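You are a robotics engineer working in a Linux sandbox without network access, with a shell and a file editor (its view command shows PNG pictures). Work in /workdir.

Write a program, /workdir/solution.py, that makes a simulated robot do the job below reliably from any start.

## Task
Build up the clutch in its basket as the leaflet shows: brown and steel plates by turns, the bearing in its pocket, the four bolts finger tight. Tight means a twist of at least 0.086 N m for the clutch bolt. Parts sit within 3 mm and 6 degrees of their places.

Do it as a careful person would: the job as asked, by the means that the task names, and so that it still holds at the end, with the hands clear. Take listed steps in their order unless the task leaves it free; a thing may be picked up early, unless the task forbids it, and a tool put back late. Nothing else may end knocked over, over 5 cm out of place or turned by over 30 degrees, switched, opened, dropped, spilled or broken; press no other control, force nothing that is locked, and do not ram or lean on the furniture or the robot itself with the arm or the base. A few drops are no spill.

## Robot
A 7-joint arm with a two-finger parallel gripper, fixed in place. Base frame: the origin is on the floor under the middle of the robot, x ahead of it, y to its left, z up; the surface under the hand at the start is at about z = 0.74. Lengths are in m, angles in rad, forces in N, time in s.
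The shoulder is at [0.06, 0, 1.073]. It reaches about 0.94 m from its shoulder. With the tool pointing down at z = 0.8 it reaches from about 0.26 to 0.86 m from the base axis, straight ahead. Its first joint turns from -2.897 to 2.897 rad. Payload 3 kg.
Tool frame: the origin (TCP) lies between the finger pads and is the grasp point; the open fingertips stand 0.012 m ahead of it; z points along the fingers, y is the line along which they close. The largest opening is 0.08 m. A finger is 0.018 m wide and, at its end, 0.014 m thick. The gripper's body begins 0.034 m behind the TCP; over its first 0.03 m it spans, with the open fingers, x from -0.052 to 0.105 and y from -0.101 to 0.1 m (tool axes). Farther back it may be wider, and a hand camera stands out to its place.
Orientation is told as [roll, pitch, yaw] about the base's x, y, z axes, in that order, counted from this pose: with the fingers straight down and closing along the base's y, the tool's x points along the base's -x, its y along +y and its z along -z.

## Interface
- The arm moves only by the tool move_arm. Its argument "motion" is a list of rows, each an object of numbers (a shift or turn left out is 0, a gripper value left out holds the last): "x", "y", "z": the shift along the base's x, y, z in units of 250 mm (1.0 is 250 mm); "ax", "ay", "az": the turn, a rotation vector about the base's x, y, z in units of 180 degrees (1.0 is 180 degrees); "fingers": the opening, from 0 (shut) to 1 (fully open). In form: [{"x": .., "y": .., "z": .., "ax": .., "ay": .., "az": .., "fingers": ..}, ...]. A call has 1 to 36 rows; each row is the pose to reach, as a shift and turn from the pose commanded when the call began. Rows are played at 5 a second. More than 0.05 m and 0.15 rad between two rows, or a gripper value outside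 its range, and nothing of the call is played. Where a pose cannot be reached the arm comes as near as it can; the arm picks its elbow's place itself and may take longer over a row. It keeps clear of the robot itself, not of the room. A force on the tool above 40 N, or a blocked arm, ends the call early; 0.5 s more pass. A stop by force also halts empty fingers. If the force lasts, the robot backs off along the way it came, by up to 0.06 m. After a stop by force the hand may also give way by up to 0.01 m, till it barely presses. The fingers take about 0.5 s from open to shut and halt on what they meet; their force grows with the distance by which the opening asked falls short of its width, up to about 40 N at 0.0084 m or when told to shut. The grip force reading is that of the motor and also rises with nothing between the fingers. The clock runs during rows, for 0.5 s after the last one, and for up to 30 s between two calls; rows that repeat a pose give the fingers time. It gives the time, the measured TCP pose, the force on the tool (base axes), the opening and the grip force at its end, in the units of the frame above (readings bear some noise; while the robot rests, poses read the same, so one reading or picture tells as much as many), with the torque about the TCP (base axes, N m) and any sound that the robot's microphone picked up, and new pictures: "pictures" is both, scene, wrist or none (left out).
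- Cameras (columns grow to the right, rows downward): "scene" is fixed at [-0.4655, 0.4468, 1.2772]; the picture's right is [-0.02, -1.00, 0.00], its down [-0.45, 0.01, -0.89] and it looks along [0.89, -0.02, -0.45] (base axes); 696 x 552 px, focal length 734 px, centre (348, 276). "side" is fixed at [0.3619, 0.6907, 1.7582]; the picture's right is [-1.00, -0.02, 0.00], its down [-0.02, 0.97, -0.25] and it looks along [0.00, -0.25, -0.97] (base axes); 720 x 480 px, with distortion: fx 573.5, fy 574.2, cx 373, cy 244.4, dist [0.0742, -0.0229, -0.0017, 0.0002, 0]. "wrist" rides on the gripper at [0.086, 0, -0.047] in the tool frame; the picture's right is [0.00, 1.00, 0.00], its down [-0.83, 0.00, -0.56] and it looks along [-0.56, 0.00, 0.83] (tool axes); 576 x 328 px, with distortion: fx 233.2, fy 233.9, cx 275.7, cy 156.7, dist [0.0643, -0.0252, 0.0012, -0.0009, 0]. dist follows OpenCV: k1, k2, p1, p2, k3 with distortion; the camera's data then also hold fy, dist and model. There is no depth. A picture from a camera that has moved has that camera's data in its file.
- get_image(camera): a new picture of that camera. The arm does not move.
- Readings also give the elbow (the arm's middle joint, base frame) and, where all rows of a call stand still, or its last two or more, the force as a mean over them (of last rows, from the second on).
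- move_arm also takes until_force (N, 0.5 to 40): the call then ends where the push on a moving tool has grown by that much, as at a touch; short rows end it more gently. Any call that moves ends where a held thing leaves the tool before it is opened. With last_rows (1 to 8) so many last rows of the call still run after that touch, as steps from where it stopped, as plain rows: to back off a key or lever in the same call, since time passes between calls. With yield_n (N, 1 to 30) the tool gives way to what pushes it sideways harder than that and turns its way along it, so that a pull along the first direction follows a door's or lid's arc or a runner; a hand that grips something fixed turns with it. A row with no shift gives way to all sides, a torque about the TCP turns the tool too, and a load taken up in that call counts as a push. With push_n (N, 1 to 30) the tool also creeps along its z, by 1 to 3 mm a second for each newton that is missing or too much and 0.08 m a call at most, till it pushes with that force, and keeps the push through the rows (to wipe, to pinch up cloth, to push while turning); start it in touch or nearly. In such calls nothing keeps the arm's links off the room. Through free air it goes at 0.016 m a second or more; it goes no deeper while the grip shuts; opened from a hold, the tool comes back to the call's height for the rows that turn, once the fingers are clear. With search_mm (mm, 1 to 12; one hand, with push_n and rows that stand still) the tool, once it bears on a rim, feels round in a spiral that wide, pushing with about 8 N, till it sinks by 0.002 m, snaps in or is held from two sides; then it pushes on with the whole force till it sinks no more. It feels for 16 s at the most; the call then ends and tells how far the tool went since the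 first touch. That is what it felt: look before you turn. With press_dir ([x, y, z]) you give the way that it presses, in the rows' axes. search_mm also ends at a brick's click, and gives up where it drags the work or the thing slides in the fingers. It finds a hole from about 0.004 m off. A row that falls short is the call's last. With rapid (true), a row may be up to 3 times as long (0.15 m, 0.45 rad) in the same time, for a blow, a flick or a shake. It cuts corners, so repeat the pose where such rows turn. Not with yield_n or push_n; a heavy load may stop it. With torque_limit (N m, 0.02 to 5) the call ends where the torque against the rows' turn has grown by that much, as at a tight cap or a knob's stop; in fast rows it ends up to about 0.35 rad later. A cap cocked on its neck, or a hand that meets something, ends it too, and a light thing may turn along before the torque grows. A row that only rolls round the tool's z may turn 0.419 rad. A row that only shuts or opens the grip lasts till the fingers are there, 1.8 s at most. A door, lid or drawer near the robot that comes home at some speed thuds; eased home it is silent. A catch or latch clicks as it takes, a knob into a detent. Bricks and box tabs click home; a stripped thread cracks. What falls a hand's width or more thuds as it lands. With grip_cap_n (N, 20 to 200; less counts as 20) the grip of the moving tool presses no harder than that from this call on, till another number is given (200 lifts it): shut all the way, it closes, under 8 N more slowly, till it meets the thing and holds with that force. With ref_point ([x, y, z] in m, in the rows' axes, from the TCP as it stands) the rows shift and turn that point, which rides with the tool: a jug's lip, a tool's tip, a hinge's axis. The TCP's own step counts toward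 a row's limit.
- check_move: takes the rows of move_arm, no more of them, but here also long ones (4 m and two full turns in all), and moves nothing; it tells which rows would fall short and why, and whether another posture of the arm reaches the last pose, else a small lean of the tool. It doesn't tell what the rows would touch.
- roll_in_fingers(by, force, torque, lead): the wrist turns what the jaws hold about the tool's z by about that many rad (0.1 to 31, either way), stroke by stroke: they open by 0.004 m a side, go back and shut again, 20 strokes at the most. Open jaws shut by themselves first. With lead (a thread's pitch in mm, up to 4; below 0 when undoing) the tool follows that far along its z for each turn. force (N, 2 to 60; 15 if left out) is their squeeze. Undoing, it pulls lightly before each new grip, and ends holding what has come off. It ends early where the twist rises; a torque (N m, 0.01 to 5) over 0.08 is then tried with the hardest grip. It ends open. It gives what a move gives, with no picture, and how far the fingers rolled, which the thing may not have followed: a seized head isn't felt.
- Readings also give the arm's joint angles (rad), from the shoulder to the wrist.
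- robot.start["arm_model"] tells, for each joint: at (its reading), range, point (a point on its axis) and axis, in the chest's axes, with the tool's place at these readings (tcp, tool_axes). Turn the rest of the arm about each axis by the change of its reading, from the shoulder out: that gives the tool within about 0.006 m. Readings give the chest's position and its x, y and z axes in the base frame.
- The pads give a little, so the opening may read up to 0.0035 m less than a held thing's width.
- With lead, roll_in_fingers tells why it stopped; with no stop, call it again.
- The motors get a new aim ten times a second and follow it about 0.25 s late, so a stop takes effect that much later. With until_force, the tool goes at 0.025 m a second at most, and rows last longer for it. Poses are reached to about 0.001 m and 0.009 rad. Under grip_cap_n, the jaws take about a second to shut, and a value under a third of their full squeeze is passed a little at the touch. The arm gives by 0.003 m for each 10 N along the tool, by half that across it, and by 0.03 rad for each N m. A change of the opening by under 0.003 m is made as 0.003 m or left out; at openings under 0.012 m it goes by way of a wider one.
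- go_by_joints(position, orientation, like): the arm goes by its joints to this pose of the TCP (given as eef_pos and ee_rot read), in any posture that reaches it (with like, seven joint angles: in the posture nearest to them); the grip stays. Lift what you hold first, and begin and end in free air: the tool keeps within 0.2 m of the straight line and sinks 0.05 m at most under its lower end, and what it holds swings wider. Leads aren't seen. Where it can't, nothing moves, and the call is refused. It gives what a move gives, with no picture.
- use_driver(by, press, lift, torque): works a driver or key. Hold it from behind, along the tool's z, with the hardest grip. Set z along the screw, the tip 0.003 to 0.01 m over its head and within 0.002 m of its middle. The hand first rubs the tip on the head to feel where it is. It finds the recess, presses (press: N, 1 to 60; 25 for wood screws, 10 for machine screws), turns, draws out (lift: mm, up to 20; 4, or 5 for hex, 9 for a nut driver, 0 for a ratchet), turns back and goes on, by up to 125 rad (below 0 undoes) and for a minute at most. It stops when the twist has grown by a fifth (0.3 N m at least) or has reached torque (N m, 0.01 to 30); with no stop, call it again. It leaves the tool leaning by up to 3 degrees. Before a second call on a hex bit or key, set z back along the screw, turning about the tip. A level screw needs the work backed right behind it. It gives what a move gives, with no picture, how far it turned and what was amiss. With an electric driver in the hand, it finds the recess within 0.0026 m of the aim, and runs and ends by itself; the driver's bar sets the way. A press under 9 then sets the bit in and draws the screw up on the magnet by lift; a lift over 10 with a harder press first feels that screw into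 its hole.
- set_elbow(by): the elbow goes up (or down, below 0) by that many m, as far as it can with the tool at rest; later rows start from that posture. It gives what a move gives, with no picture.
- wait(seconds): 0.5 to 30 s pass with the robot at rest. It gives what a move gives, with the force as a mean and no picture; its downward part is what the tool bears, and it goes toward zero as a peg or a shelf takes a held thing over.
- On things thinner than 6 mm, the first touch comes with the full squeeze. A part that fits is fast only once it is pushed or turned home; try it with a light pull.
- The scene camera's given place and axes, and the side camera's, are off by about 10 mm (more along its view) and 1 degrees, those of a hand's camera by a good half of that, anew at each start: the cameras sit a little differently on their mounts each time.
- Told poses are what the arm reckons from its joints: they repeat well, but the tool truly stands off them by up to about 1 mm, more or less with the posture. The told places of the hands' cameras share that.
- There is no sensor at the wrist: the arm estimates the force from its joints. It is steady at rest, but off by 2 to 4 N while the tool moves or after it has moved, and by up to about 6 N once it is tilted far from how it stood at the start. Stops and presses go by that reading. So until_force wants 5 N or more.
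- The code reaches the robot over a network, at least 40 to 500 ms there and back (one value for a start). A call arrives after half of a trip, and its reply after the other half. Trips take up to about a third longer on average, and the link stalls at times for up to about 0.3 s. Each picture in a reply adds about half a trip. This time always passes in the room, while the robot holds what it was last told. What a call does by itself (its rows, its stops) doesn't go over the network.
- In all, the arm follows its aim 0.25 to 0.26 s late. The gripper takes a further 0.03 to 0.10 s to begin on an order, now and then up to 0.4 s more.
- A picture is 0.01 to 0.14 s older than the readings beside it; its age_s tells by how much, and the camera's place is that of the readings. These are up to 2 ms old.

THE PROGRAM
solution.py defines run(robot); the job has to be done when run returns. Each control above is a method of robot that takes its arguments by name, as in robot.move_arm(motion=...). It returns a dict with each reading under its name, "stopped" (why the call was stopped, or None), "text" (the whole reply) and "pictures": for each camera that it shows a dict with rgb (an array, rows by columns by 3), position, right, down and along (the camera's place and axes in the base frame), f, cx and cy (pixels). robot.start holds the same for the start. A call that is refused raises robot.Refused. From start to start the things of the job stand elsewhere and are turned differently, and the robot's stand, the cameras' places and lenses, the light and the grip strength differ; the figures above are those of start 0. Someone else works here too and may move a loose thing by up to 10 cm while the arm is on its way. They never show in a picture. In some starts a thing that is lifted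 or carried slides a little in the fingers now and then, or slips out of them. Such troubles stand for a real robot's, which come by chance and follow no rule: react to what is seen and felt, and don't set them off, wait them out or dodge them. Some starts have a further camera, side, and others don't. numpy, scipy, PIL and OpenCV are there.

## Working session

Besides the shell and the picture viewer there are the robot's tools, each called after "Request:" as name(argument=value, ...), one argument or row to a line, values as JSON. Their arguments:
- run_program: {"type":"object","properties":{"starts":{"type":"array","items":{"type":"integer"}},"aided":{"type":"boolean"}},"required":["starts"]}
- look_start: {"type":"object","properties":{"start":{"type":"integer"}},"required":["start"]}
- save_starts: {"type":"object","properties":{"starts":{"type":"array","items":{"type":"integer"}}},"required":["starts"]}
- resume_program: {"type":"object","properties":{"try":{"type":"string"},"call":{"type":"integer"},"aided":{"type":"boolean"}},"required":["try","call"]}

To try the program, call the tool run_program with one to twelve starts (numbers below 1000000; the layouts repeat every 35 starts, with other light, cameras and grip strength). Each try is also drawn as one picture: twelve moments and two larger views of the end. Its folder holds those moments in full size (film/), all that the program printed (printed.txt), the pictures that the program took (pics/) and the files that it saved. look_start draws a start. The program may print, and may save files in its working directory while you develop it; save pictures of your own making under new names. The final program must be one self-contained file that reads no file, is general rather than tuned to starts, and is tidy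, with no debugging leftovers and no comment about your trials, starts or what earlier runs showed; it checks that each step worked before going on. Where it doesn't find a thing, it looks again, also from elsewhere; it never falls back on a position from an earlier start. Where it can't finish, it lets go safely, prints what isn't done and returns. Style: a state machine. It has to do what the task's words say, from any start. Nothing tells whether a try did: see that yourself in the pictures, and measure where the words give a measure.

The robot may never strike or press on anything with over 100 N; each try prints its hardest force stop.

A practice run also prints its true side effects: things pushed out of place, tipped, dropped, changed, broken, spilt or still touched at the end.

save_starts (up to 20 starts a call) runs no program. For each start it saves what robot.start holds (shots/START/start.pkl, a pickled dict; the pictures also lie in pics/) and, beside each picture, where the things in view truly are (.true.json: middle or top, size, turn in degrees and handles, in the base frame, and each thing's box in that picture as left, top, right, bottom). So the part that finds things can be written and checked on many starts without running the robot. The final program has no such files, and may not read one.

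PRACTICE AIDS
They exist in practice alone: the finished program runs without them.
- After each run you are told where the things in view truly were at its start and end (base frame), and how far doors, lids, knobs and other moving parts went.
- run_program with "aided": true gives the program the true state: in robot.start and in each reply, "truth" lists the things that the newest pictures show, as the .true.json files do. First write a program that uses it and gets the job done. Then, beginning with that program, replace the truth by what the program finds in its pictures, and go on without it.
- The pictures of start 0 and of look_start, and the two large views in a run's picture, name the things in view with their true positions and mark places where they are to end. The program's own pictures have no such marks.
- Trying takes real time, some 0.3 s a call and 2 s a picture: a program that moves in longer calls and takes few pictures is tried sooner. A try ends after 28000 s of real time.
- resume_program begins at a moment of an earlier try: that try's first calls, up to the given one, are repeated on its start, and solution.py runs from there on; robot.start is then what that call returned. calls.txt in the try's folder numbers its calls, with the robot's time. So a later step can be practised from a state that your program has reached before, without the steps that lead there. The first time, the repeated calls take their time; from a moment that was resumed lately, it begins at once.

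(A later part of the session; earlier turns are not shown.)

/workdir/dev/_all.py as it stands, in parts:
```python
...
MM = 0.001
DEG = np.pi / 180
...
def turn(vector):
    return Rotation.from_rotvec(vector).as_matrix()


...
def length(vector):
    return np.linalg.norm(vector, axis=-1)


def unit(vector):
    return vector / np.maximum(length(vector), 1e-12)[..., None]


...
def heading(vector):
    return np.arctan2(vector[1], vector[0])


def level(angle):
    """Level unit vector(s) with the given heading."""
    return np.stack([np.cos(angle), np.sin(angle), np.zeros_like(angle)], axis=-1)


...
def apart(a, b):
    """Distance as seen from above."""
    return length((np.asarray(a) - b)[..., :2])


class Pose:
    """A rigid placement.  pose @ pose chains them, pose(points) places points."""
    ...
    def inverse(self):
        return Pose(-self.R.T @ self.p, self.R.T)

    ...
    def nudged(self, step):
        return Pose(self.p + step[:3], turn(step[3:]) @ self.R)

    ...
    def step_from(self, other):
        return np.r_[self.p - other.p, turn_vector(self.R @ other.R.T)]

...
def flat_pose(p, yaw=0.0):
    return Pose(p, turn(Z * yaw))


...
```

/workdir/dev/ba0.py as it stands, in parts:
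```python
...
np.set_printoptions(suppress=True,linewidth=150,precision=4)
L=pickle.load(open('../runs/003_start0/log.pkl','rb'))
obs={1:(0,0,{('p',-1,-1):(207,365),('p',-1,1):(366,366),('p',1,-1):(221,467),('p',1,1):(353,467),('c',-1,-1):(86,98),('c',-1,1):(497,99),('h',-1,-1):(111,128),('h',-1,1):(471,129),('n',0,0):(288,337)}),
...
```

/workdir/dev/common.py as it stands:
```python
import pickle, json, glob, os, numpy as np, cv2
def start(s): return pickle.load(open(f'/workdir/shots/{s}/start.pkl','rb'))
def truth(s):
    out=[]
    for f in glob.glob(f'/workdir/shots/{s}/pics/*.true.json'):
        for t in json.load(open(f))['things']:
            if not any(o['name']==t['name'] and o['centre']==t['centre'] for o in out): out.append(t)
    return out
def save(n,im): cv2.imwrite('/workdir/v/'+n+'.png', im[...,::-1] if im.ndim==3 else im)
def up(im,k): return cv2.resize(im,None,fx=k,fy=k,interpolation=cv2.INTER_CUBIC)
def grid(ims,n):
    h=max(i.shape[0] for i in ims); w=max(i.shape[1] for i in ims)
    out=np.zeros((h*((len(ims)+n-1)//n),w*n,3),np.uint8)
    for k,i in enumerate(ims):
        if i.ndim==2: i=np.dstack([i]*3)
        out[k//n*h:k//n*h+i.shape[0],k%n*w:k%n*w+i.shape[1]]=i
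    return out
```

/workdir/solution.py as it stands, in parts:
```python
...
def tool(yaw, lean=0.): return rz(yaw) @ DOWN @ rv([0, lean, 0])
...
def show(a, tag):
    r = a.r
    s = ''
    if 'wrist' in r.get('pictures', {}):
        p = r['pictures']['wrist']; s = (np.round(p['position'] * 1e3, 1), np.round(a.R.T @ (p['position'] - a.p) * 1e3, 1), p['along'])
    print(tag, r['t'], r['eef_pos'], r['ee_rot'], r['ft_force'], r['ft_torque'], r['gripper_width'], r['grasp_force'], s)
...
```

View /workdir/v/a.png

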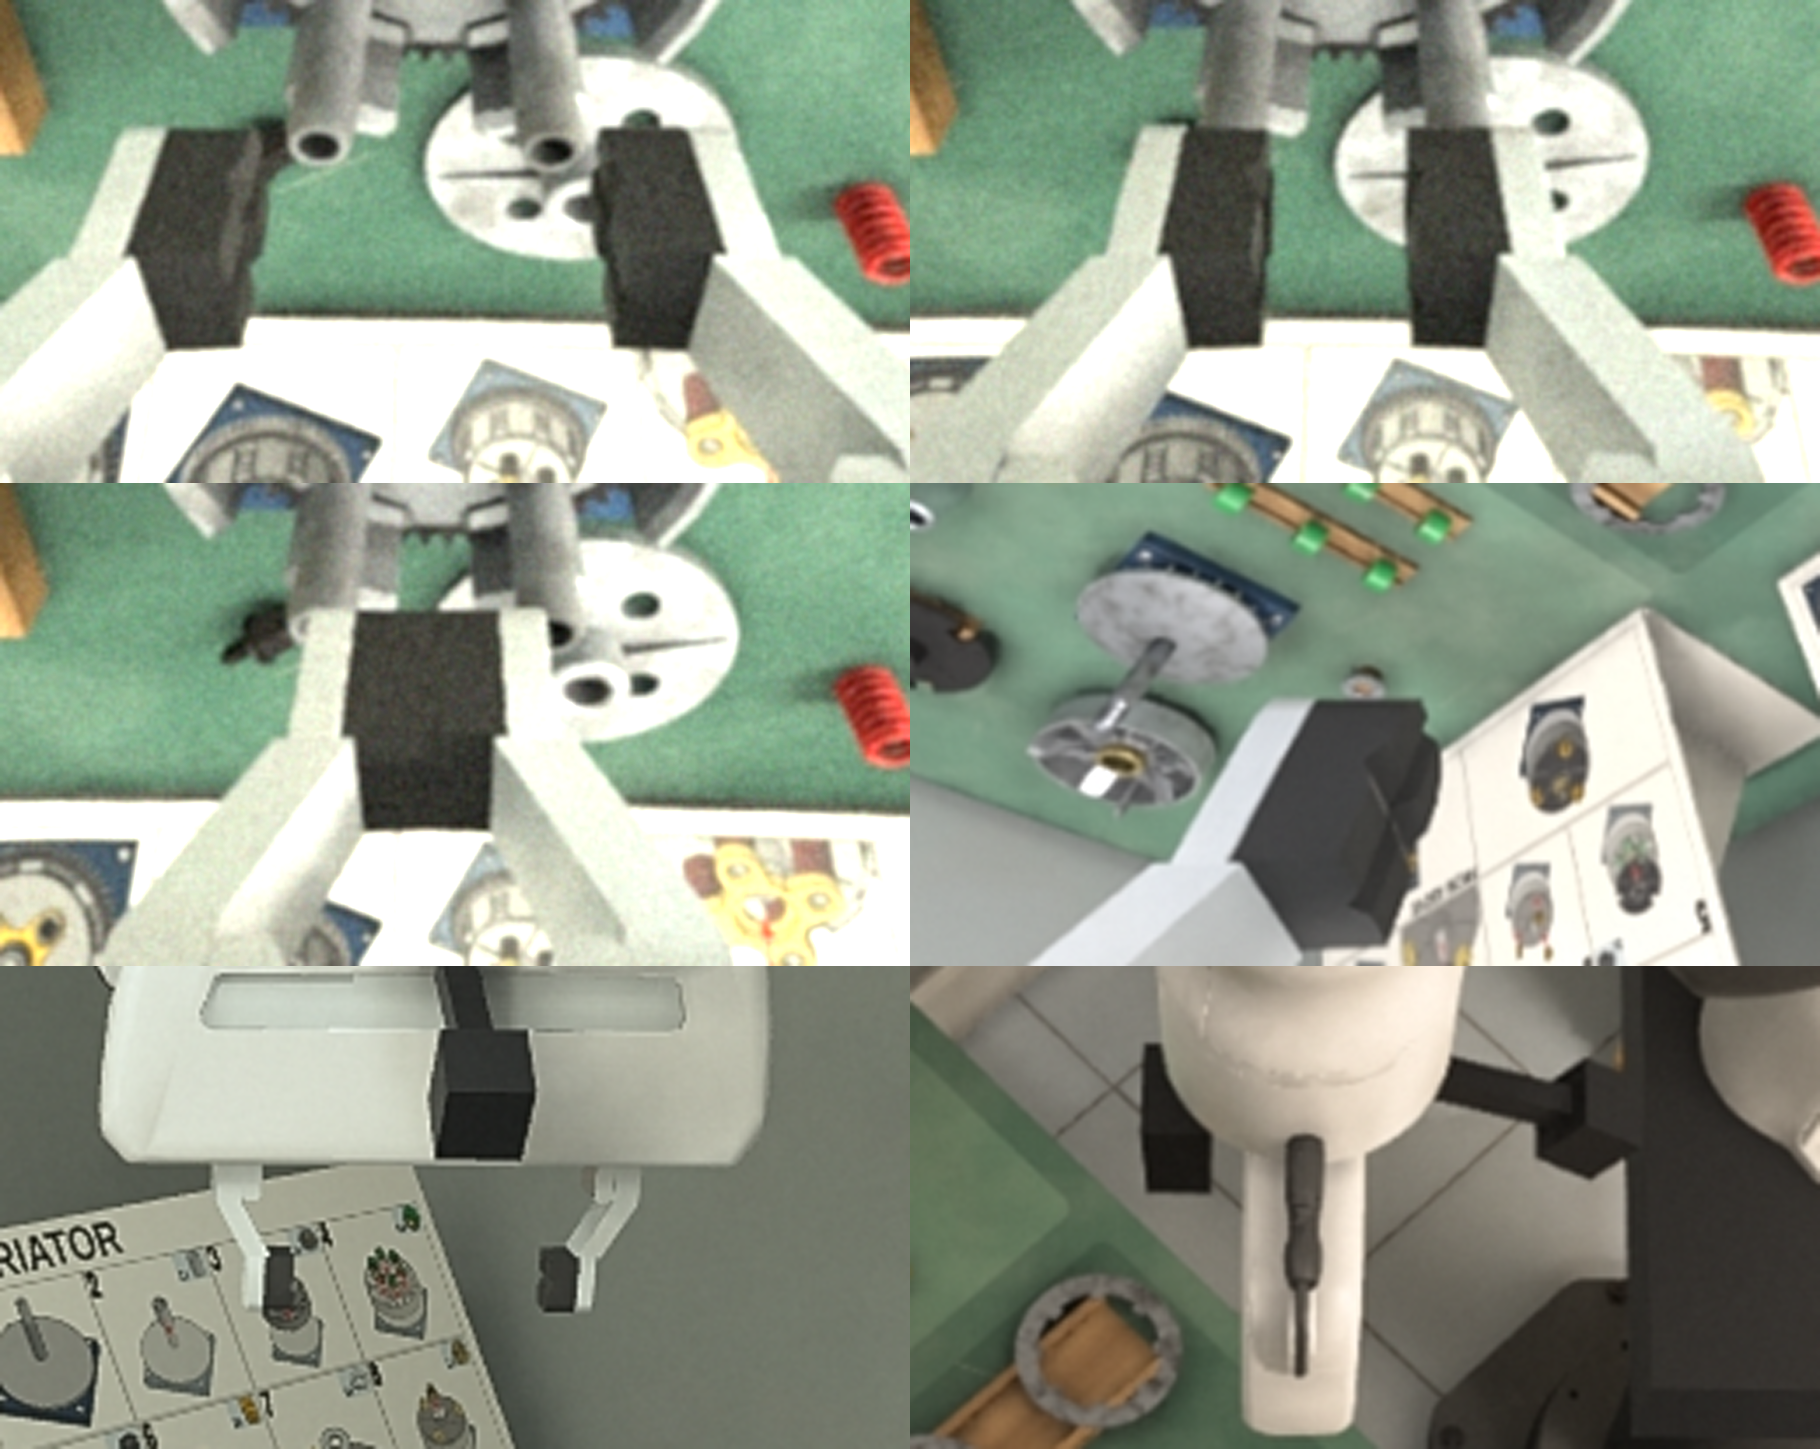

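View /workdir/v/b.png

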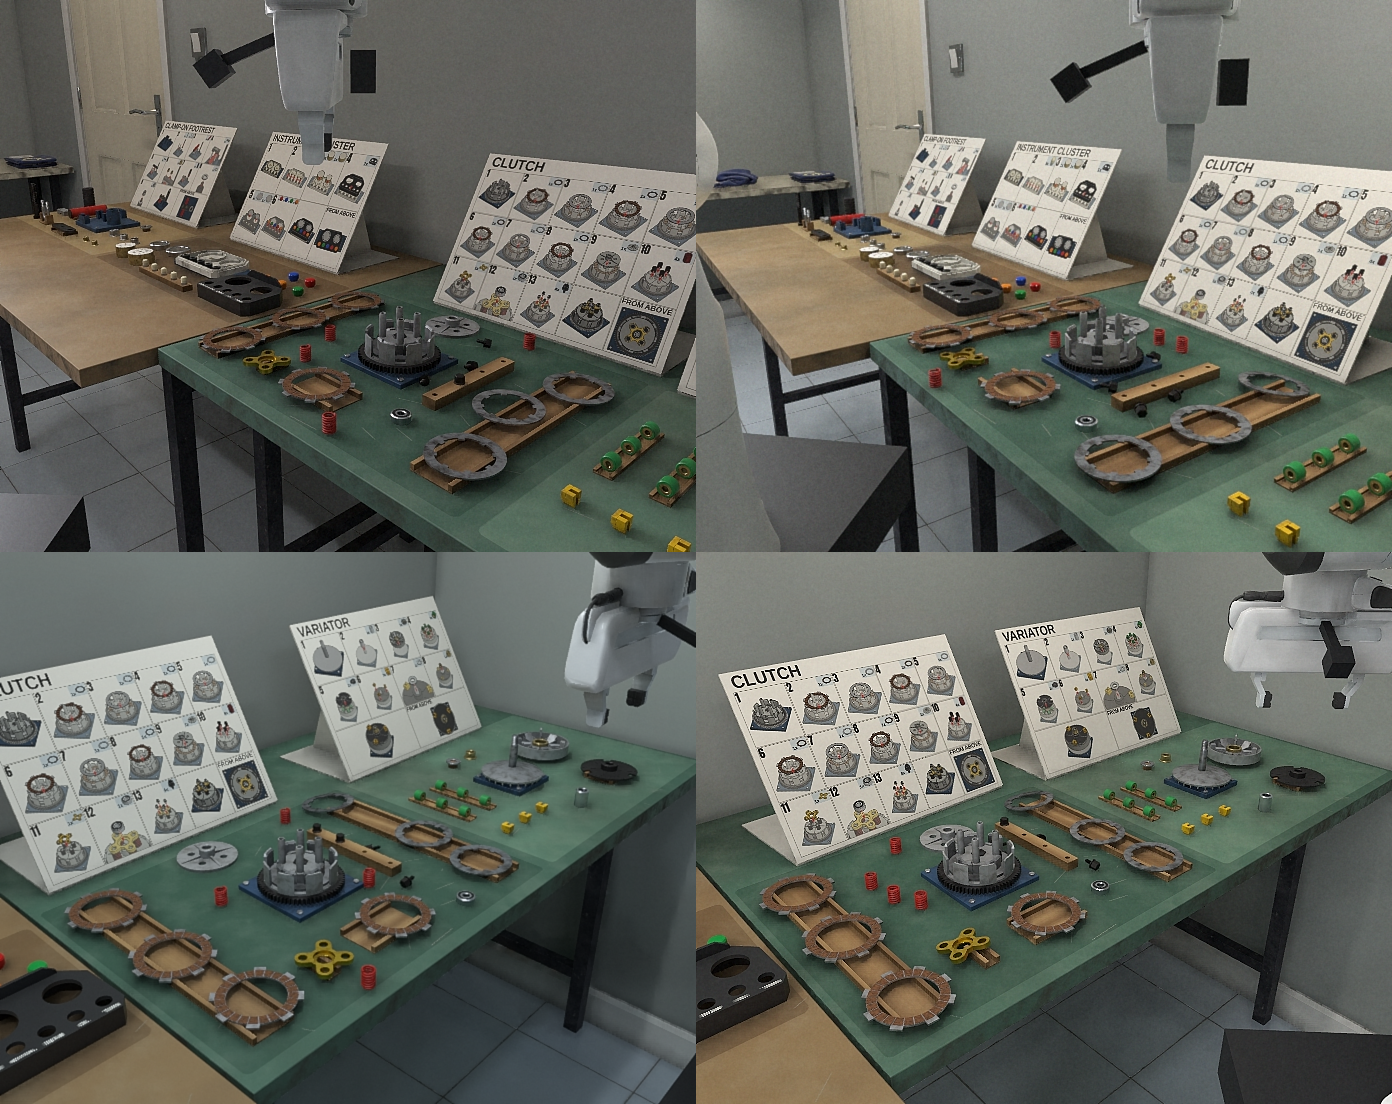

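```bash
cd /workdir/dev; cat > src/b_shapes.py <<'E'


class Solid:
    """A convex body, as the planes that bound it."""

    def __init__(self, normals, offsets):
        self.normals, self.offsets = np.asarray(normals, float), np.asarray(offsets, float)

    def placed(self, pose):
        normals = self.normals @ pose.R.T
        return Solid(normals, self.offsets + normals @ pose.p)

    def distance(self, points):
        """A lower bound of the points' distance; negative inside."""
        return (points @ self.normals.T - self.offsets).max(axis=-1)

    def hides(self, points, eye):
        height = points @ self.normals.T - self.offsets + 0.3 * MM
        rate = (eye - points) @ self.normals.T
        crossing = -height / np.where(np.abs(rate) < 1e-12, 1e-12, rate)
        enter = np.where(rate < 0, crossing, 0).max(axis=1)
        leave = np.where(rate >= 0, crossing, 1).min(axis=1)
        return np.maximum(enter, 0) < leave


def prism(radius, bottom, top, centre=(0, 0, 0), sides=16):
    normals = level(np.arange(sides) * 2 * np.pi / sides)
    return Solid(np.vstack([normals, Z, -Z]), np.r_[radius + normals @ centre, top, -bottom])


def block(low, high):
    return Solid(np.vstack([np.eye(3), -np.eye(3)]), np.r_[high, -np.array(low)])


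def arc(radius, centre=(0, 0, 0), start=0.0, end=2 * np.pi, count=24):
    """Points and outward normals of an arc; it runs clockwise round a hole."""
    radial = level(start + (end - start) * (np.arange(count) + 0.5) / count)
    return np.stack([centre + radius * radial, np.sign(end - start) * radial], axis=1)


def hole(radius, centre=(0, 0, 0), count=16):
    return arc(radius, centre, 2 * np.pi, 0.0, count)


def line(a, b, count=4):
    """Points and outward normals of a straight edge that has the body on its left."""
    a, b = np.r_[a, 0], np.r_[b, 0]
    points = a + np.outer((np.arange(count) + 1) / (count + 1), b - a)
    return np.stack([points, np.tile(unit(np.cross(b - a, Z)), (count, 1))], axis=1)


def mirrored(*curves):
    curve = np.concatenate(curves)
    return np.concatenate([curve, curve * [1, -1, 1]])


def repeated(times, *curves):
    curve = np.concatenate(curves)
    return np.concatenate([curve @ turn(Z * 2 * np.pi * k / times).T for k in range(times)])


class Shape:
    """The edges of a thing in its own axes.

    rims are (curve, height, facing): edges between a side and a face that looks
    up (1) or down (-1).  barrels are (centre, radius, bottom, top): cylinders,
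    whose outline depends on where they are seen from.  solids hide edges.
    """

    def __init__(self, rims, barrels=(), solids=(), creases=True):
        self.points = np.concatenate([curve[:, 0] + Z * z for curve, z, _ in rims])
        self.sides = np.concatenate([curve[:, 1] for curve, _, _ in rims])
        self.faces = np.concatenate([np.tile(Z * up, (len(curve), 1)) for curve, _, up in rims])
        self.barrels, self.solids, self.creases = barrels, solids, creases

    def outline(self, eye):
        """Edge points seen from `eye`, their tangents, and their way out of the body."""
        side_seen = np.sum((eye - self.points) * self.sides, axis=1) > 0
        face_seen = np.sum((eye - self.points) * self.faces, axis=1) > 0
        seen = side_seen | face_seen if self.creases else side_seen ^ face_seen
        points, tangents = [self.points[seen]], [np.cross(Z, self.sides[seen])]
        outward = [((self.sides + self.faces) * (side_seen ^ face_seen)[:, None])[seen]]
        for centre, radius, bottom, top in self.barrels:
            if apart(eye, centre) > radius:
                spread = np.arccos(radius / apart(eye, centre))
                for radial in level(heading(eye - centre) + np.array([-spread, spread])):
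                    heights = np.linspace(bottom, top, 10)[1:-1]
                    points.append(centre + radius * radial + np.outer(heights, Z))
                    tangents.append(np.tile(Z, (len(heights), 1)))
                    outward.append(np.tile(radial, (len(heights), 1)))
        points, tangents, outward = map(np.concatenate, (points, tangents, outward))
        seen = np.ones(len(points), bool)
        for solid in self.solids:
            seen &= ~solid.hides(points, eye)
        return points[seen], tangents[seen], outward[seen]
E
cat > src/d_vision.py <<'E'


# ------------------------------------------------------------------ seeing

FINGERTIP = 12 * MM                # ahead of the TCP
FINGER_WIDTH, FINGER_THICKNESS = 18 * MM, 14 * MM
FINGER_SECTIONS = MM * np.array([  # z, half width, inner and outer face beyond the opening
    [12, 9, 0, 14], [-8, 9, 0, 15], [-8, 9, 7, 16], [-26, 10.5, 17, 26], [-36, 10.5, 12, 26]])
EDGE_CHANNELS = np.array([[1 / 3, 1 / 3, 1 / 3], [1.0, -1.0, 0.0], [0.0, -1.0, 1.0]])


def finger_sections(opening, side):
    """Corners of the cross sections of a finger, in tool axes."""
    return np.array([[[x, side * (opening / 2 + y), z] for x in (-half, half) for y in faces]
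                     for z, half, *faces in FINGER_SECTIONS])


class View:
    """A picture of the hand camera, with the pose and opening of the hand."""

    def __init__(self, picture, tool, opening, mount):
        self.rgb = picture["rgb"].astype(np.float32)
        self.smooth = cv2.GaussianBlur(self.rgb, (0, 0), 0.6)
        self.focal = np.array([picture["f"], picture.get("fy", picture["f"])])
        self.centre = np.array([picture["cx"], picture["cy"]])
        self.distortion = np.array(picture.get("dist", np.zeros(5)), float)
        self.tool, self.opening = tool, opening
        self.set_mount(mount)

    def set_mount(self, mount):
        self.camera = self.tool @ mount
        covered = np.zeros(self.rgb.shape[:2], np.uint8)
        for side in (-1, 1):
            corners = self.project(self.tool(finger_sections(self.opening, side)))
            for pair in zip(corners, corners[1:]):
                hull = cv2.convexHull(np.vstack(pair).round().astype(np.int32))
                cv2.fillConvexPoly(covered, hull, 1)
        covered[[0, -1]] = covered[:, [0, -1]] = 1
        self.clear = 1 - cv2.dilate(covered, np.ones((5, 5), np.uint8))

    def project(self, points):
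        local = (points - self.camera.p) @ self.camera.R
        depth = np.maximum(local[..., 2], 1e-4)
        x, y = local[..., 0] / depth, local[..., 1] / depth
        k1, k2, p1, p2, k3 = self.distortion
        r2 = np.minimum(x * x + y * y, 2.6)
        gain = 1 + r2 * (k1 + r2 * (k2 + r2 * k3)) + 2 * np.clip(p1 * y + p2 * x, -0.1, 0.1)
        pixels = np.stack([x * gain + p2 * r2, y * gain + p1 * r2], axis=-1) * self.focal
        return np.clip(pixels + self.centre, -9999, 9999)

    def sample(self, image, pixels, method=cv2.INTER_LINEAR):
        grid = pixels.reshape(-1, *pixels.shape[-2:]).astype(np.float32)
        return cv2.remap(image, grid, None, method).reshape(pixels.shape[:-1] + image.shape[2:])

    def shows(self, pixels):
        return self.sample(self.clear, pixels, cv2.INTER_NEAREST) > 0


@dataclass
class Edges:
    """Model points paired with the picture edges found beside them."""
    view: View
    points: np.ndarray
    normals: np.ndarray
    targets: np.ndarray
    weights: np.ndarray

    def errors(self, pose):
        return np.sum((self.targets - self.view.project(pose(self.points))) * self.normals, axis=1)

    def slopes(self, pose):
        """How far each point moves across its edge for a nudge of the pose."""
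        camera, points = self.view.camera, pose(self.points)
        local = (points - camera.p) @ camera.R
        along = -np.sum(self.normals * local[:, :2], axis=1) / local[:, 2]
        shift = np.c_[self.normals, along] * (self.view.focal[0] / local[:, 2:]) @ camera.R.T
        return np.c_[shift, np.cross(points - pose.p, shift)]


def seen_outline(view, shape, pose, covers=()):
    """The outline that a view can show: model points, pixels, normals, which bound the body."""
    points, tangents, outward = shape.outline(pose.inverse()(view.camera.p))
    pixels = view.project(pose(points))
    along = view.project(pose(points + tangents * 1e-4)) - pixels
    normals = unit(along[:, ::-1] * [1, -1])
    way_out = np.sum((view.project(pose(points + outward * 1e-4)) - pixels) * normals, axis=1)
    normals[way_out < 0] *= -1
    seen = view.shows(pixels)
    for solid in covers:
        seen &= ~solid.hides(pose(points), view.camera.p)
    return points[seen], pixels[seen], normals[seen], way_out[seen] != 0


def find_edges(view, shape, pose, reach, covers=(), colour=None):
    """Looks up to `reach` pixels across the outline for the most fitting edges."""
    points, pixels, normals, bounding = seen_outline(view, shape, pose, covers)
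    if not len(points):
        return Edges(view, points, normals, pixels, np.zeros(0))
    steps = np.arange(-reach - 1.5, reach + 1.6, 0.5)
    across = pixels[:, None] + steps[:, None] * normals[:, None]
    along = (normals[:, ::-1] * [1, -1])[:, None]
    profile = sum(view.sample(view.smooth, across + k * along) for k in (-1, 0, 1)) / 3
    brightness = profile.mean(axis=(1, 2))[:, None] + 20
    rise = length((profile[:, 3:-1] - profile[:, 1:-3]) @ EDGE_CHANNELS.T) / brightness
    before, peak, after = rise[:, :-2], rise[:, 1:-1], rise[:, 2:]
    merit = np.where((peak >= before) & (peak > after), peak ** 2 / (peak ** 2 + 0.06 ** 2), 0)
    if colour is not None:
        likeness = colour(profile)
        drop = likeness[:, :-6] - likeness[:, 6:]
        merit[bounding] *= np.clip(0.15 + 3 * drop[bounding], 0, 1)
    best = np.argmax(merit * np.exp(-0.5 * (steps[3:-3] / reach) ** 2), axis=1)
    chosen = np.arange(len(points)), best
    bend = np.minimum(before[chosen] - 2 * peak[chosen] + after[chosen], -1e-9)
    offset = steps[3:-3][best] + np.clip(0.25 * (before[chosen] - after[chosen]) / bend, -0.5, 0.5)
    return Edges(view, points, normals, pixels + offset[:, None] * normals, merit[chosen])


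@dataclass
class Fit:
    pose: Pose
    quality: float            # share of the visible outline that lies on edges
    count: int                # outline points in view
    information: np.ndarray   # inverse covariance of the pose, from the pictures alone


def spread(xy, z, tilt, yaw):
    """Uncertainty of a pose, in mm and degrees."""
    return np.array([xy * MM, xy * MM, z * MM, tilt * DEG, tilt * DEG, yaw * DEG])


def fit_shape(views, shape, guess, doubt, reaches=(5, 3, 2, 1.5), covers=(), colour=None):
    """Moves a shape from `guess`, which is uncertain by `doubt`, onto the edges in the views."""
    pose, prior = guess, np.diag(doubt ** -2.0)
    for reach in reaches:
        found = [find_edges(view, shape, pose, reach, covers, colour) for view in views]
        merits = np.concatenate([edges.weights for edges in found])
        for tolerance in reach * np.array([1.0, 0.6, 0.4, 0.4]):
            errors = np.concatenate([edges.errors(pose) for edges in found])
            slopes = np.concatenate([edges.slopes(pose) for edges in found])
            weights = merits / (1 + (errors / tolerance) ** 2) ** 2 / (0.5 * reach) ** 2
            information = slopes.T @ (slopes * weights[:, None])
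            pull = slopes.T @ (weights * errors) - prior @ pose.step_from(guess)
            pose = pose.nudged(np.linalg.solve(information + prior, pull))
    quality = np.sum(merits * np.exp(-0.5 * (errors / 0.7) ** 2)) / max(len(merits), 20)
    return Fit(pose, float(quality), len(merits), information)
E
cat > build.py <<'E'
import glob,sys
def source(extra=()):
    return ''.join(open(f).read() for f in sorted(glob.glob('/workdir/dev/src/*.py')))+''.join('\n\n'+open(f).read() for f in extra)
if __name__=='__main__':
    open('/workdir/solution.py','w').write(source(sys.argv[1:]))
E
cat > S.py <<'E'
from common import *
import build
open('/workdir/dev/_all.py','w').write(build.source())
from _all import *
np.set_printoptions(suppress=True,linewidth=170,precision=2)
NOM=Pose([.086,0,-.0479],np.array([[0,1,0],[-.827,0,-.5622],[-.5622,0,.827]]).T)
def mkview(p,mount): return View(p,Pose(p['p'],p['R']),p['w'],mount)
def draw(view,items,k=3,size=None,gain=1.0,centre=None):
    im=np.clip(up(view.rgb,k)*gain,0,255).astype(np.uint8); allp=[]
    for n,(shape,pose) in enumerate(items):
        _,px,nr,b=seen_outline(view,shape,pose); allp.append(px)
        for q,m in zip(px,nr):
            c=(q+.5)*k-.5; t=np.array([m[1],-m[0]])*1.5
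            cv2.line(im,tuple(((c-t)*16).astype(int)),tuple(((c+t)*16).astype(int)),[(255,255,0),(0,255,255),(255,0,255)][n%3],1,cv2.LINE_AA,4)
    if size:
        a=allp[0] if len(allp[0]) else view.project(items[0][1].p)[None]; c=((a.min(0)+a.max(0))/2 if centre is None else view.project(centre))*k
        im=cv2.getRectSubPix(im,(size,size),(float(round(c[0]))+.5,float(round(c[1]))+.5))
    return im
E
cat > dims1.py <<'E'
from S import *
from scipy.optimize import least_squares
L=pickle.load(open('../runs/003_start0/log.pkl','rb'))
m=np.array([0.0024,0.005,-0.0021,0.0088,-0.0073,0.])
def cv(p):
    cam=Pose(p['position'],np.array([p['right'],p['down'],p['along']]).T)
    cam.R=Rotation.from_matrix(cam.R).as_matrix()
    return View(p,cam@NOM.inverse(),p['w'],NOM@Pose(m[:3],turn(m[3:])))
V=[cv(p) for p in L]
B=flat_pose([.4198,.4825,.74],0.7913)
def top(view,pose,z,half,res):
    g=np.arange(-half,half,res)+res/2
    P=np.stack(list(np.meshgrid(g,g,indexing='ij'))+[np.full((len(g),len(g)),z)],-1)*MM
    im=np.clip(view.sample(view.rgb,view.project(pose(P)),cv2.INTER_CUBIC)*1.4,0,255).astype(np.uint8)
    return im
def tri(obs):
    r=least_squares(lambda x:np.concatenate([V[i].project(B(x))-[(u-ox+.5)/2-.5+130,(v-oy+.5)/2-.5] for i,ox,oy,u,v in obs]),[0,0,.04])
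    return r.x*1e3,np.hypot(*r.x[:2])*1e3,r.fun.std()
if __name__=='__main__':
    POSTS=25*MM*level(np.arange(4)*np.pi/2+np.pi/4)
    a=np.arcsin(9/51)
    sh=Shape([(repeated(4,line((.0613,-.0613),(.0613,.0613),30)),.0072,1),(repeated(4,arc(.0045,POSTS[0],count=12),hole(.0032,POSTS[0],12)),.0785,1),(repeated(8,arc(.051,start=a,end=np.pi/4-a,count=8)),.050,1),
      (arc(.051,count=60),.022,1),(arc(.029,count=40),.041,1),(arc(.059,count=60),.017,1)],[(p,.0045,.042,.078) for p in POSTS])
    save('a',grid([draw(V[i],[(sh,B)],3.3,900,1.4) for i in (9,10,2,6)],2))
E
python3 dims1.py
```

```text
(no output)
```

View /workdir/v/a.png

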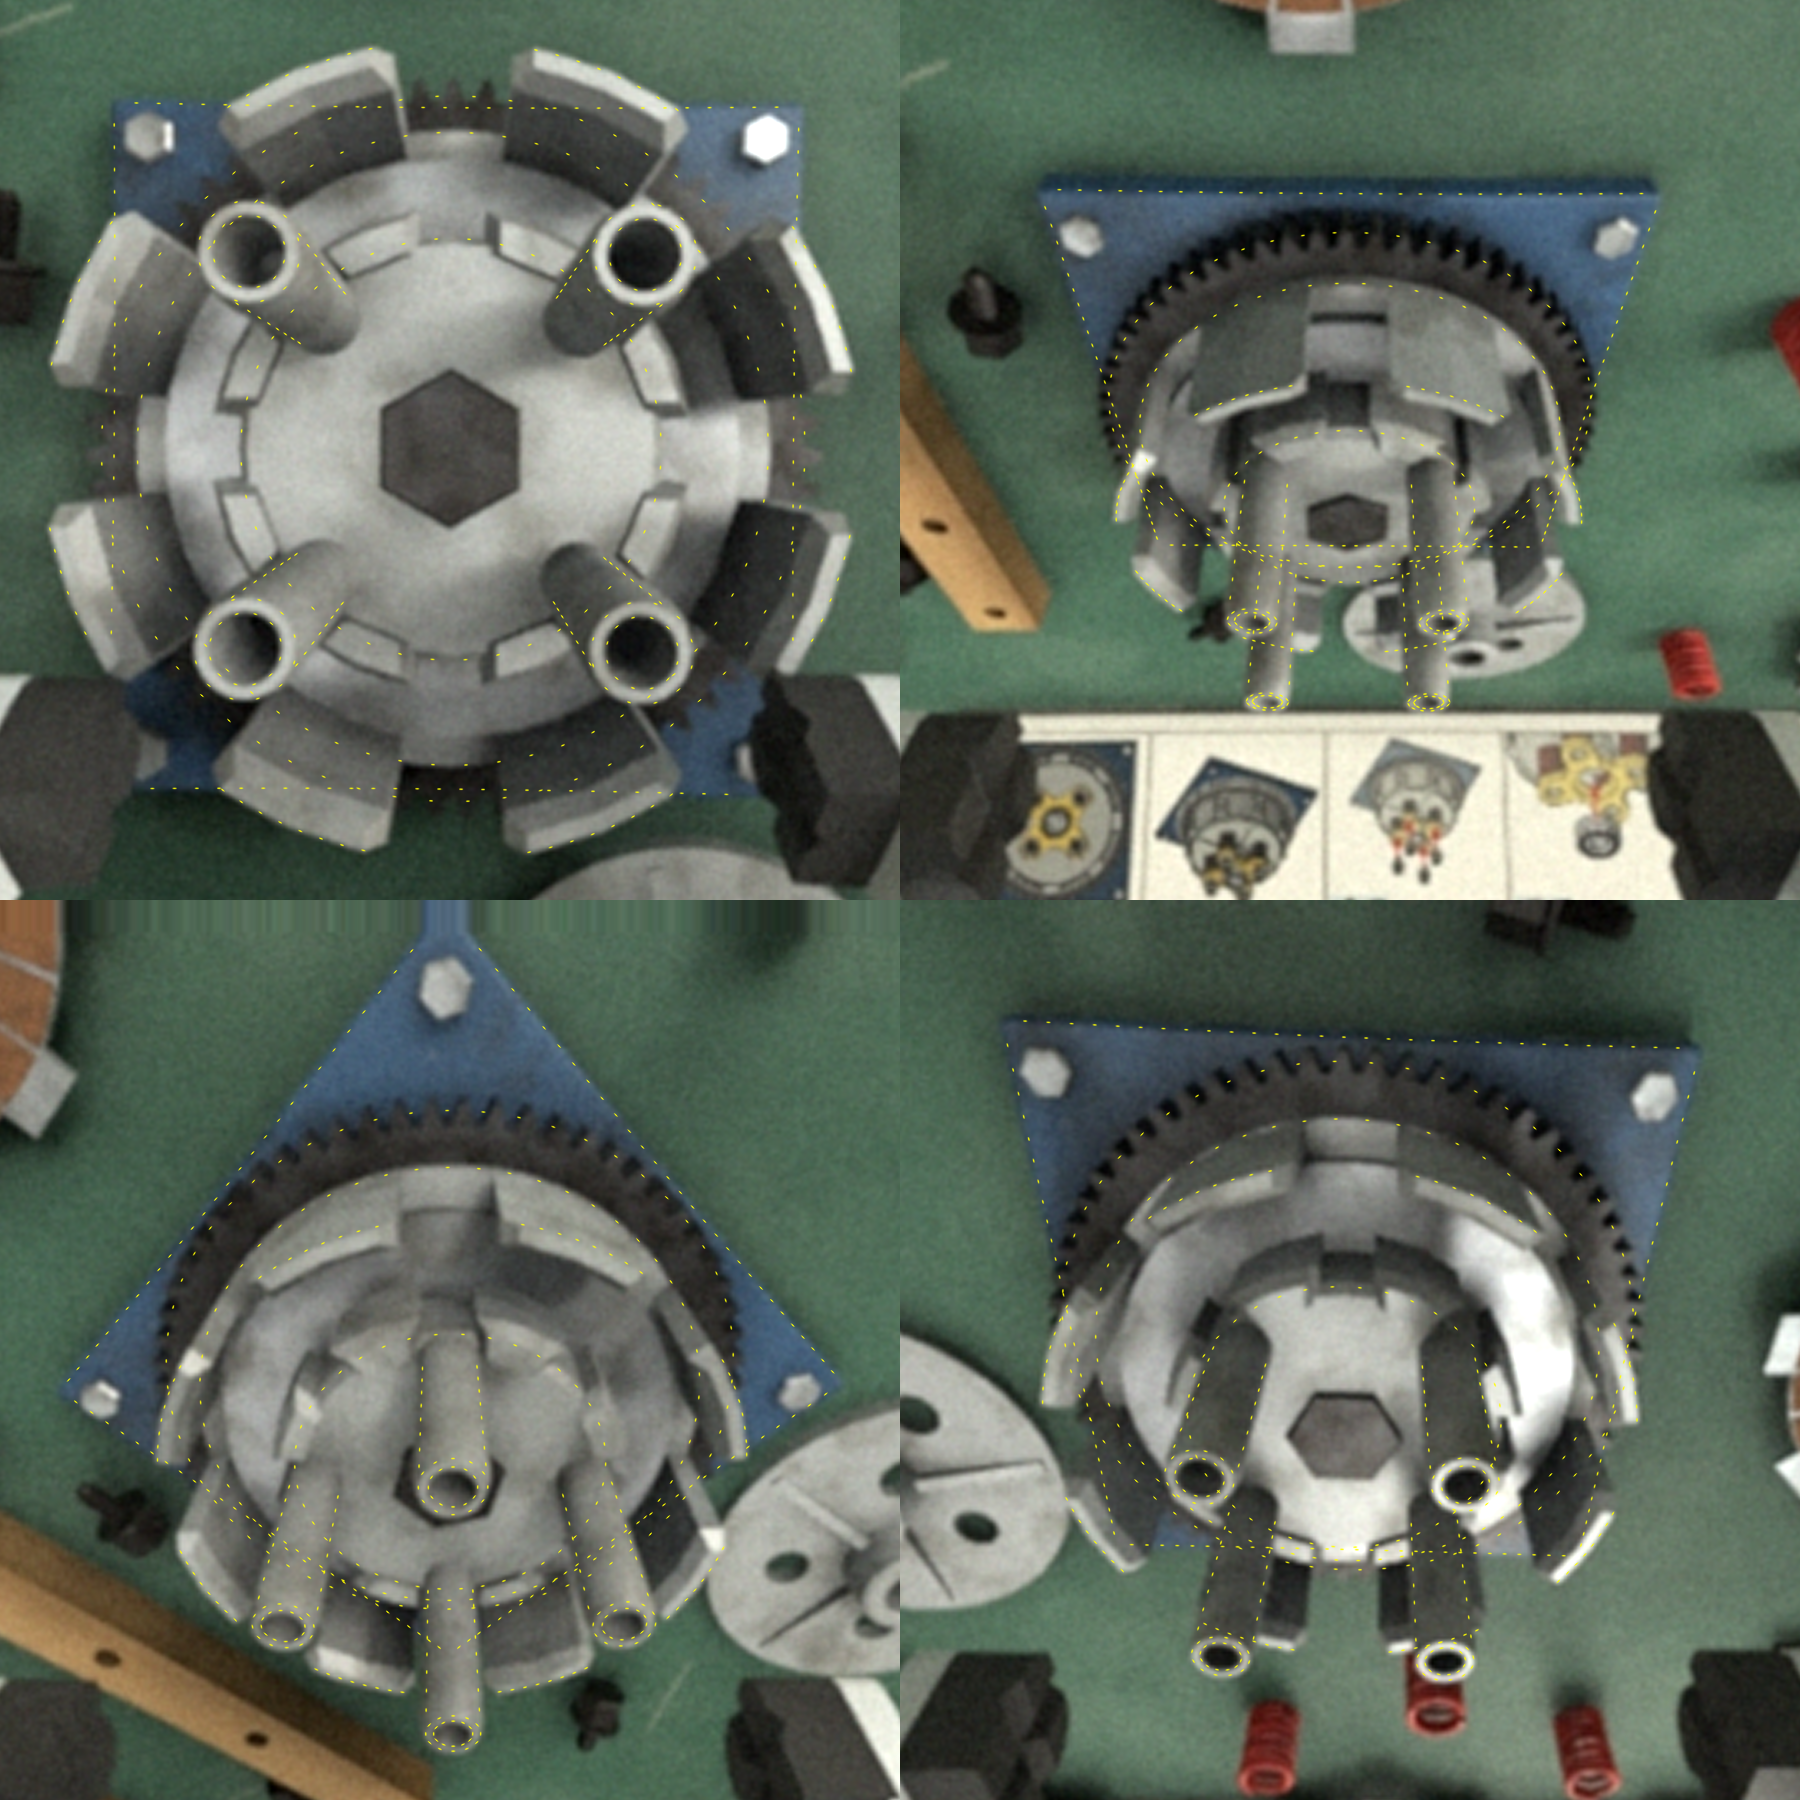

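```bash
cd /workdir/dev; cat > dimfit.py <<'E'
from S import *
from scipy.optimize import least_squares
from scipy.spatial import cKDTree
def dimfit(make,par,groups,doubt,fixed=(),its=(4,3,2,1.5),colour=None,shift=True):
    """groups: list of [views, pose]"""
    keys=[k for k in par if k not in fixed]; guess=[g[1] for g in groups]; p0=np.array([par[k] for k in keys],float)
    for reach in its:
        sh=make(**par); E=[]
        for g,g0 in zip(groups,guess):
            f=fit_shape(g[0],sh,g[1],doubt,(6,4,3) if reach==its[0] else (reach,),colour=colour); g[1]=f.pose
            E.append([find_edges(v,sh,g[1],reach,colour=colour) for v in g[0]])
        def errs(sh):
            out=[]
            for g,es in zip(groups,E):
                for e in es:
                    if not len(e.points): continue
                    pts=sh.outline(g[1].inverse()(e.view.camera.p))[0]
                    d,i=cKDTree(pts).query(e.points)
                    out.append(Edges(e.view,np.where(d[:,None]<1e-4,pts[i],e.points),e.normals,e.targets,e.weights).errors(g[1]))
            return np.concatenate(out)
        e0=errs(sh); J=np.zeros((len(e0),len(keys)+6*len(groups)))
        for j,k in enumerate(keys): J[:,j]=-(errs(make(**{**par,k:par[k]+.01}))-e0)/.01
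        n=0
        for gi,(g,es) in enumerate(zip(groups,E)):
            for e in es:
                J[n:n+len(e.points),len(keys)+6*gi:len(keys)+6*gi+6]=e.slopes(g[1]); n+=len(e.points)
        w0=np.concatenate([e.weights for es in E for e in es])
        P=np.diag(np.r_[np.ones(len(keys))/2.**2,np.tile(doubt**-2.,len(groups))])
        off=np.r_[np.array([par[k] for k in keys])-p0,np.concatenate([g[1].step_from(g0) for g,g0 in zip(groups,guess)])]
        x=np.zeros(J.shape[1])
        for t in (1,.6,.4,.4):
            w=w0/(1+((e0-J@x)/(reach*t))**2)**2/.5**2
            H=J.T@(J*w[:,None])+P; x=np.linalg.solve(H,J.T@(w*e0)-P@off)
        for j,k in enumerate(keys): par[k]+=x[j]
        for gi,g in enumerate(groups): g[1]=g[1].nudged(x[len(keys)+6*gi:][:6])
    sd=np.sqrt(np.diag(np.linalg.inv(H)))
    print(make.__name__,' '.join(f'{k}={par[k]:.2f}({sd[j]:.2f})' for j,k in enumerate(keys)),'q',round(f.quality,2),groups[0][1].p*1e3,round(groups[0][1].yaw/DEG,2),round(groups[0][1].tilt/DEG,2))
    return make(**par)
def hexagon(r,c,a0,count=2):
    v=[(c+r*level(np.array(a0+k*np.pi/3)))[:2] for k in range(7)]
    return np.concatenate([line(a,b,count) for a,b in zip(v,v[1:])])
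def basket(hb,zb,rp,zp,ro,ri,rw,zw,zf,rf,hh,zh,rh,ws,rn,zn,zs,rs):
    P=rp*MM*level(np.arange(4)*np.pi/2+np.pi/4); a=np.arcsin(11/51)
    solids=[prism(.058,.008,.018),prism(.0495,.018,.021),prism(.031,.02,.040)]+[prism(.0043,.04,.078,p,8) for p in P]
    solids+=[block((.0445,-.0115,.02),(.0495,.0115,.0495)).placed(flat_pose((0,0,0),np.pi/8+k*np.pi/4)) for k in range(8)]
    side=repeated(4,line((hb*MM,-hb*MM),(hb*MM,-.02),10),line((hb*MM,.02),(hb*MM,hb*MM),10))
    return Shape([(side,zb*MM,1),(side,0,-1),(repeated(4,arc(ro*MM,P[0],count=12),hole(ri*MM,P[0],12)),zp*MM,1),(repeated(8,arc(rw*MM,start=a,end=np.pi/4-a,count=7)),zw*MM,1),
       (repeated(8,arc(rf*MM,start=a,end=np.pi/4-a,count=7)),zf*MM,-1),(repeated(4,arc(rh*MM,(hh*MM,hh*MM,0),count=8)),zh*MM,1),(hexagon(rn*MM,np.zeros(3),0,3),zn*MM,1),
       (repeated(8,arc(rs*MM,start=-.1,end=.1,count=3)),zs*MM,1)],
       [(p,ro*MM,.052,.078) for p in P],solids)
def friction(ro,ri,rt,wt,h):
    a=np.arcsin(8.5/45)
    c=repeated(8,arc(ro*MM,start=a,end=np.pi/4-a,count=6),line((rt*MM,-wt*MM),(rt*MM,wt*MM),4),mirrored(line((.046,-wt*MM),(.051,-wt*MM),3)),arc(ri*MM,start=np.pi/4,end=0,count=7))
    return Shape([(c,h*MM/2,1),(c,-h*MM/2,-1)],creases=False)
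def steel(ro,ri,rt,wt,h):
    a=np.arcsin(5.5/33)
    c=repeated(8,arc(ro*MM,start=0,end=np.pi/4,count=9),line((rt*MM,wt*MM),(rt*MM,-wt*MM),3),mirrored(line((.0303,-wt*MM),(.0328,-wt*MM),3)),arc(ri*MM,start=np.pi/4-a,end=a,count=5))
    return Shape([(c,h*MM/2,1),(c,-h*MM/2,-1)],creases=False)
def pressure(ro,h,rh,rb,ri,H,rp):
    P=rp*MM*level(np.arange(4)*np.pi/2+np.pi/4)
    return Shape([(arc(ro*MM,count=60),h*MM,1),(arc(ro*MM,count=60),0,-1),(repeated(4,hole(rh*MM,P[0])),h*MM,1),(repeated(4,hole(rh*MM,P[0])),0,-1),(np.r_[arc(rb*MM),hole(ri*MM)],H*MM,1)],solids=[prism(.0098,.004,.018)])
def lifter(ra,rh,hb,rk,ri,h,zk,rp):
    c=np.array([rp*MM,0,0]); R=turn(Z*np.pi/4)
    o=repeated(4,np.concatenate([arc(ra*MM,c,-np.pi/2,np.pi/2,10),mirrored(line((.016,-ra*MM),(.025,-ra*MM),3)),hole(rh*MM,c,12)])@R.T,arc(hb*MM,start=-.2,end=.2,count=3))
    return Shape([(o,h*MM/2,1),(o,-h*MM/2,-1),(hole(rk*MM),h*MM/2,1),(hole(ri*MM),zk*MM,1),(hole(ri*MM),-h*MM/2,-1)],creases=False)
def bearing(ro,r1,r2,ri,h):
    return Shape([(np.r_[arc(ro*MM),hole(r1*MM,count=24),arc(r2*MM,count=16),hole(ri*MM)],h*MM/2,1),(arc(ro*MM),-h*MM/2,-1)],[(np.zeros(3),ro*MM,-h*MM/2,h*MM/2)])
def spring(ro,ri,h):
    return Shape([(arc(ro*MM),h*MM/2,1),(arc(ro*MM),-h*MM/2,-1)],[(np.zeros(3),ri*MM,-h*MM/2,h*MM/2)],creases=False)
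E
cat > dims2.py <<'E'
from dims1 import *
from dimfit import *
ims=[]
g=[[[V[i]],B] for i in range(1,11)]
sh=dimfit(basket,dict(hb=61.5,zb=7.5,rp=25,zp=78.5,ro=4.5,ri=3.2,rw=51,zw=50,zf=18,rf=51,hh=54,zh=11.6,rh=4,ws=7,rn=9.5,zn=43.5,zs=22,rs=51),g,spread(.4,.4,.1,.1))
for x in g: print(x[1].step_from(B)*1e3)
ims.append(draw(V[2],[(sh,g[1][1])],2.2,600,1.4))
for make,par,idx,pose,d in [(friction,dict(ro=45,ri=33.5,rt=51.5,wt=7,h=3),(11,12,13),flat_pose([.325,.377,.7515],-45*DEG),spread(2,.3,.3,2)),
  (steel,dict(ro=45,ri=33.5,rt=30,wt=3.5,h=2),(29,30,31,32),flat_pose([.553,.299,.751],-46*DEG),spread(2,.3,.3,2)),
  (pressure,dict(ro=45,h=4,rh=5.5,rb=10,ri=6,H=19,rp=25),(20,21,22),flat_pose([.473,.595,.74],-126*DEG),spread(2,.3,.3,2)),
  (lifter,dict(ra=9,rh=5,hb=17,rk=13,ri=9,h=6,zk=-1,rp=25),(14,15,16),Pose([.225,.413,.749],turn(X*12*DEG)@turn(Z*-45*DEG)),spread(2,.5,5,2)),
  (bearing,dict(ro=13,r1=11,r2=7,ri=5,h=10),(26,27,28),flat_pose([.409,.32,.745]),spread(2,.3,.3,.01)),
  (spring,dict(ro=8.3,ri=8.3,h=24),(17,18,19,8,9),flat_pose([.325,.541,.752]),spread(2,.3,.3,.01))]:
    g=[[[V[i] for i in idx],pose]]
    sh=dimfit(make,par,g,d)
    if make!=spring: ims.append(draw(V[idx[1]],[(sh,g[0][1])],{lifter:4.5,bearing:8}.get(make,2.8),600,1.4))
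save('a',grid(ims,3))
E
python3 dims2.py
```

```text
basket hb=61.67(0.07) zb=7.37(0.18) rp=24.96(0.03) zp=78.41(0.12) ro=4.98(0.02) ri=3.03(0.02) rw=51.13(0.06) zw=50.03(0.14) zf=19.00(0.30) rf=51.17(0.09) hh=54.01(0.06) zh=11.18(0.18) rh=3.80(0.03) ws=7.00(2.00) rn=11.13(0.04) zn=42.62(0.16) zs=21.77(0.17) rs=51.41(0.06) q 0.6 [419.98 482.64 740.07] 45.32 0.03
[ 0.18  0.14  0.07 -0.22  0.39 -0.4 ]
[ 0.22 -0.13  0.17 -0.07  0.55  0.17]
[-0.06 -0.23  0.31  0.06  0.06 -0.21]
[ 0.26  0.22  0.32  0.42  0.33 -0.68]
[ 0.32  0.26  0.07  1.39 -1.2  -2.3 ]
[-0.07  0.18  0.15  0.9  -0.94  0.17]
[ 0.23  0.09 -0.03 -0.45  0.81 -0.58]
[-0.15 -0.16  0.19  1.36  1.66 -1.11]
[-0.08  0.01 -0.15  2.95  0.54 -0.86]
[0.55 0.14 0.24 0.85 0.53 0.85]
friction ro=45.94(0.05) ri=33.65(0.05) rt=51.33(0.06) wt=6.81(0.04) h=1.71(0.17) q 0.73 [324.36 377.82 752.55] -44.47 0.19
steel ro=44.90(0.04) ri=33.69(0.04) rt=30.21(0.05) wt=3.63(0.03) h=0.40(0.15) q 0.8 [552.79 300.33 752.45] -45.29 0.22
pressure ro=45.54(0.06) h=1.45(0.16) rh=5.56(0.03) rb=11.76(0.08) ri=6.00(2.00) H=13.53(0.27) rp=25.28(0.05) q 0.82 [472.39 596.82 742.49] -125.79 0.29
lifter ra=9.53(0.04) rh=5.48(0.05) hb=17.55(0.07) rk=13.08(0.10) ri=8.15(0.11) h=0.83(0.28) zk=-5.69(0.58) rp=24.84(0.04) q 0.85 [224.23 413.09 752.84] -44.33 11.67
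bearing ro=12.74(0.05) r1=10.66(0.05) r2=7.49(0.06) ri=4.66(0.06) h=10.54(0.46) q 0.77 [407.92 320.5  745.17] -0.0 0.18
spring ro=8.21(0.07) ri=8.26(0.05) h=22.32(0.31) q 0.81 [323.72 541.11 752.62] 0.0 0.23
```

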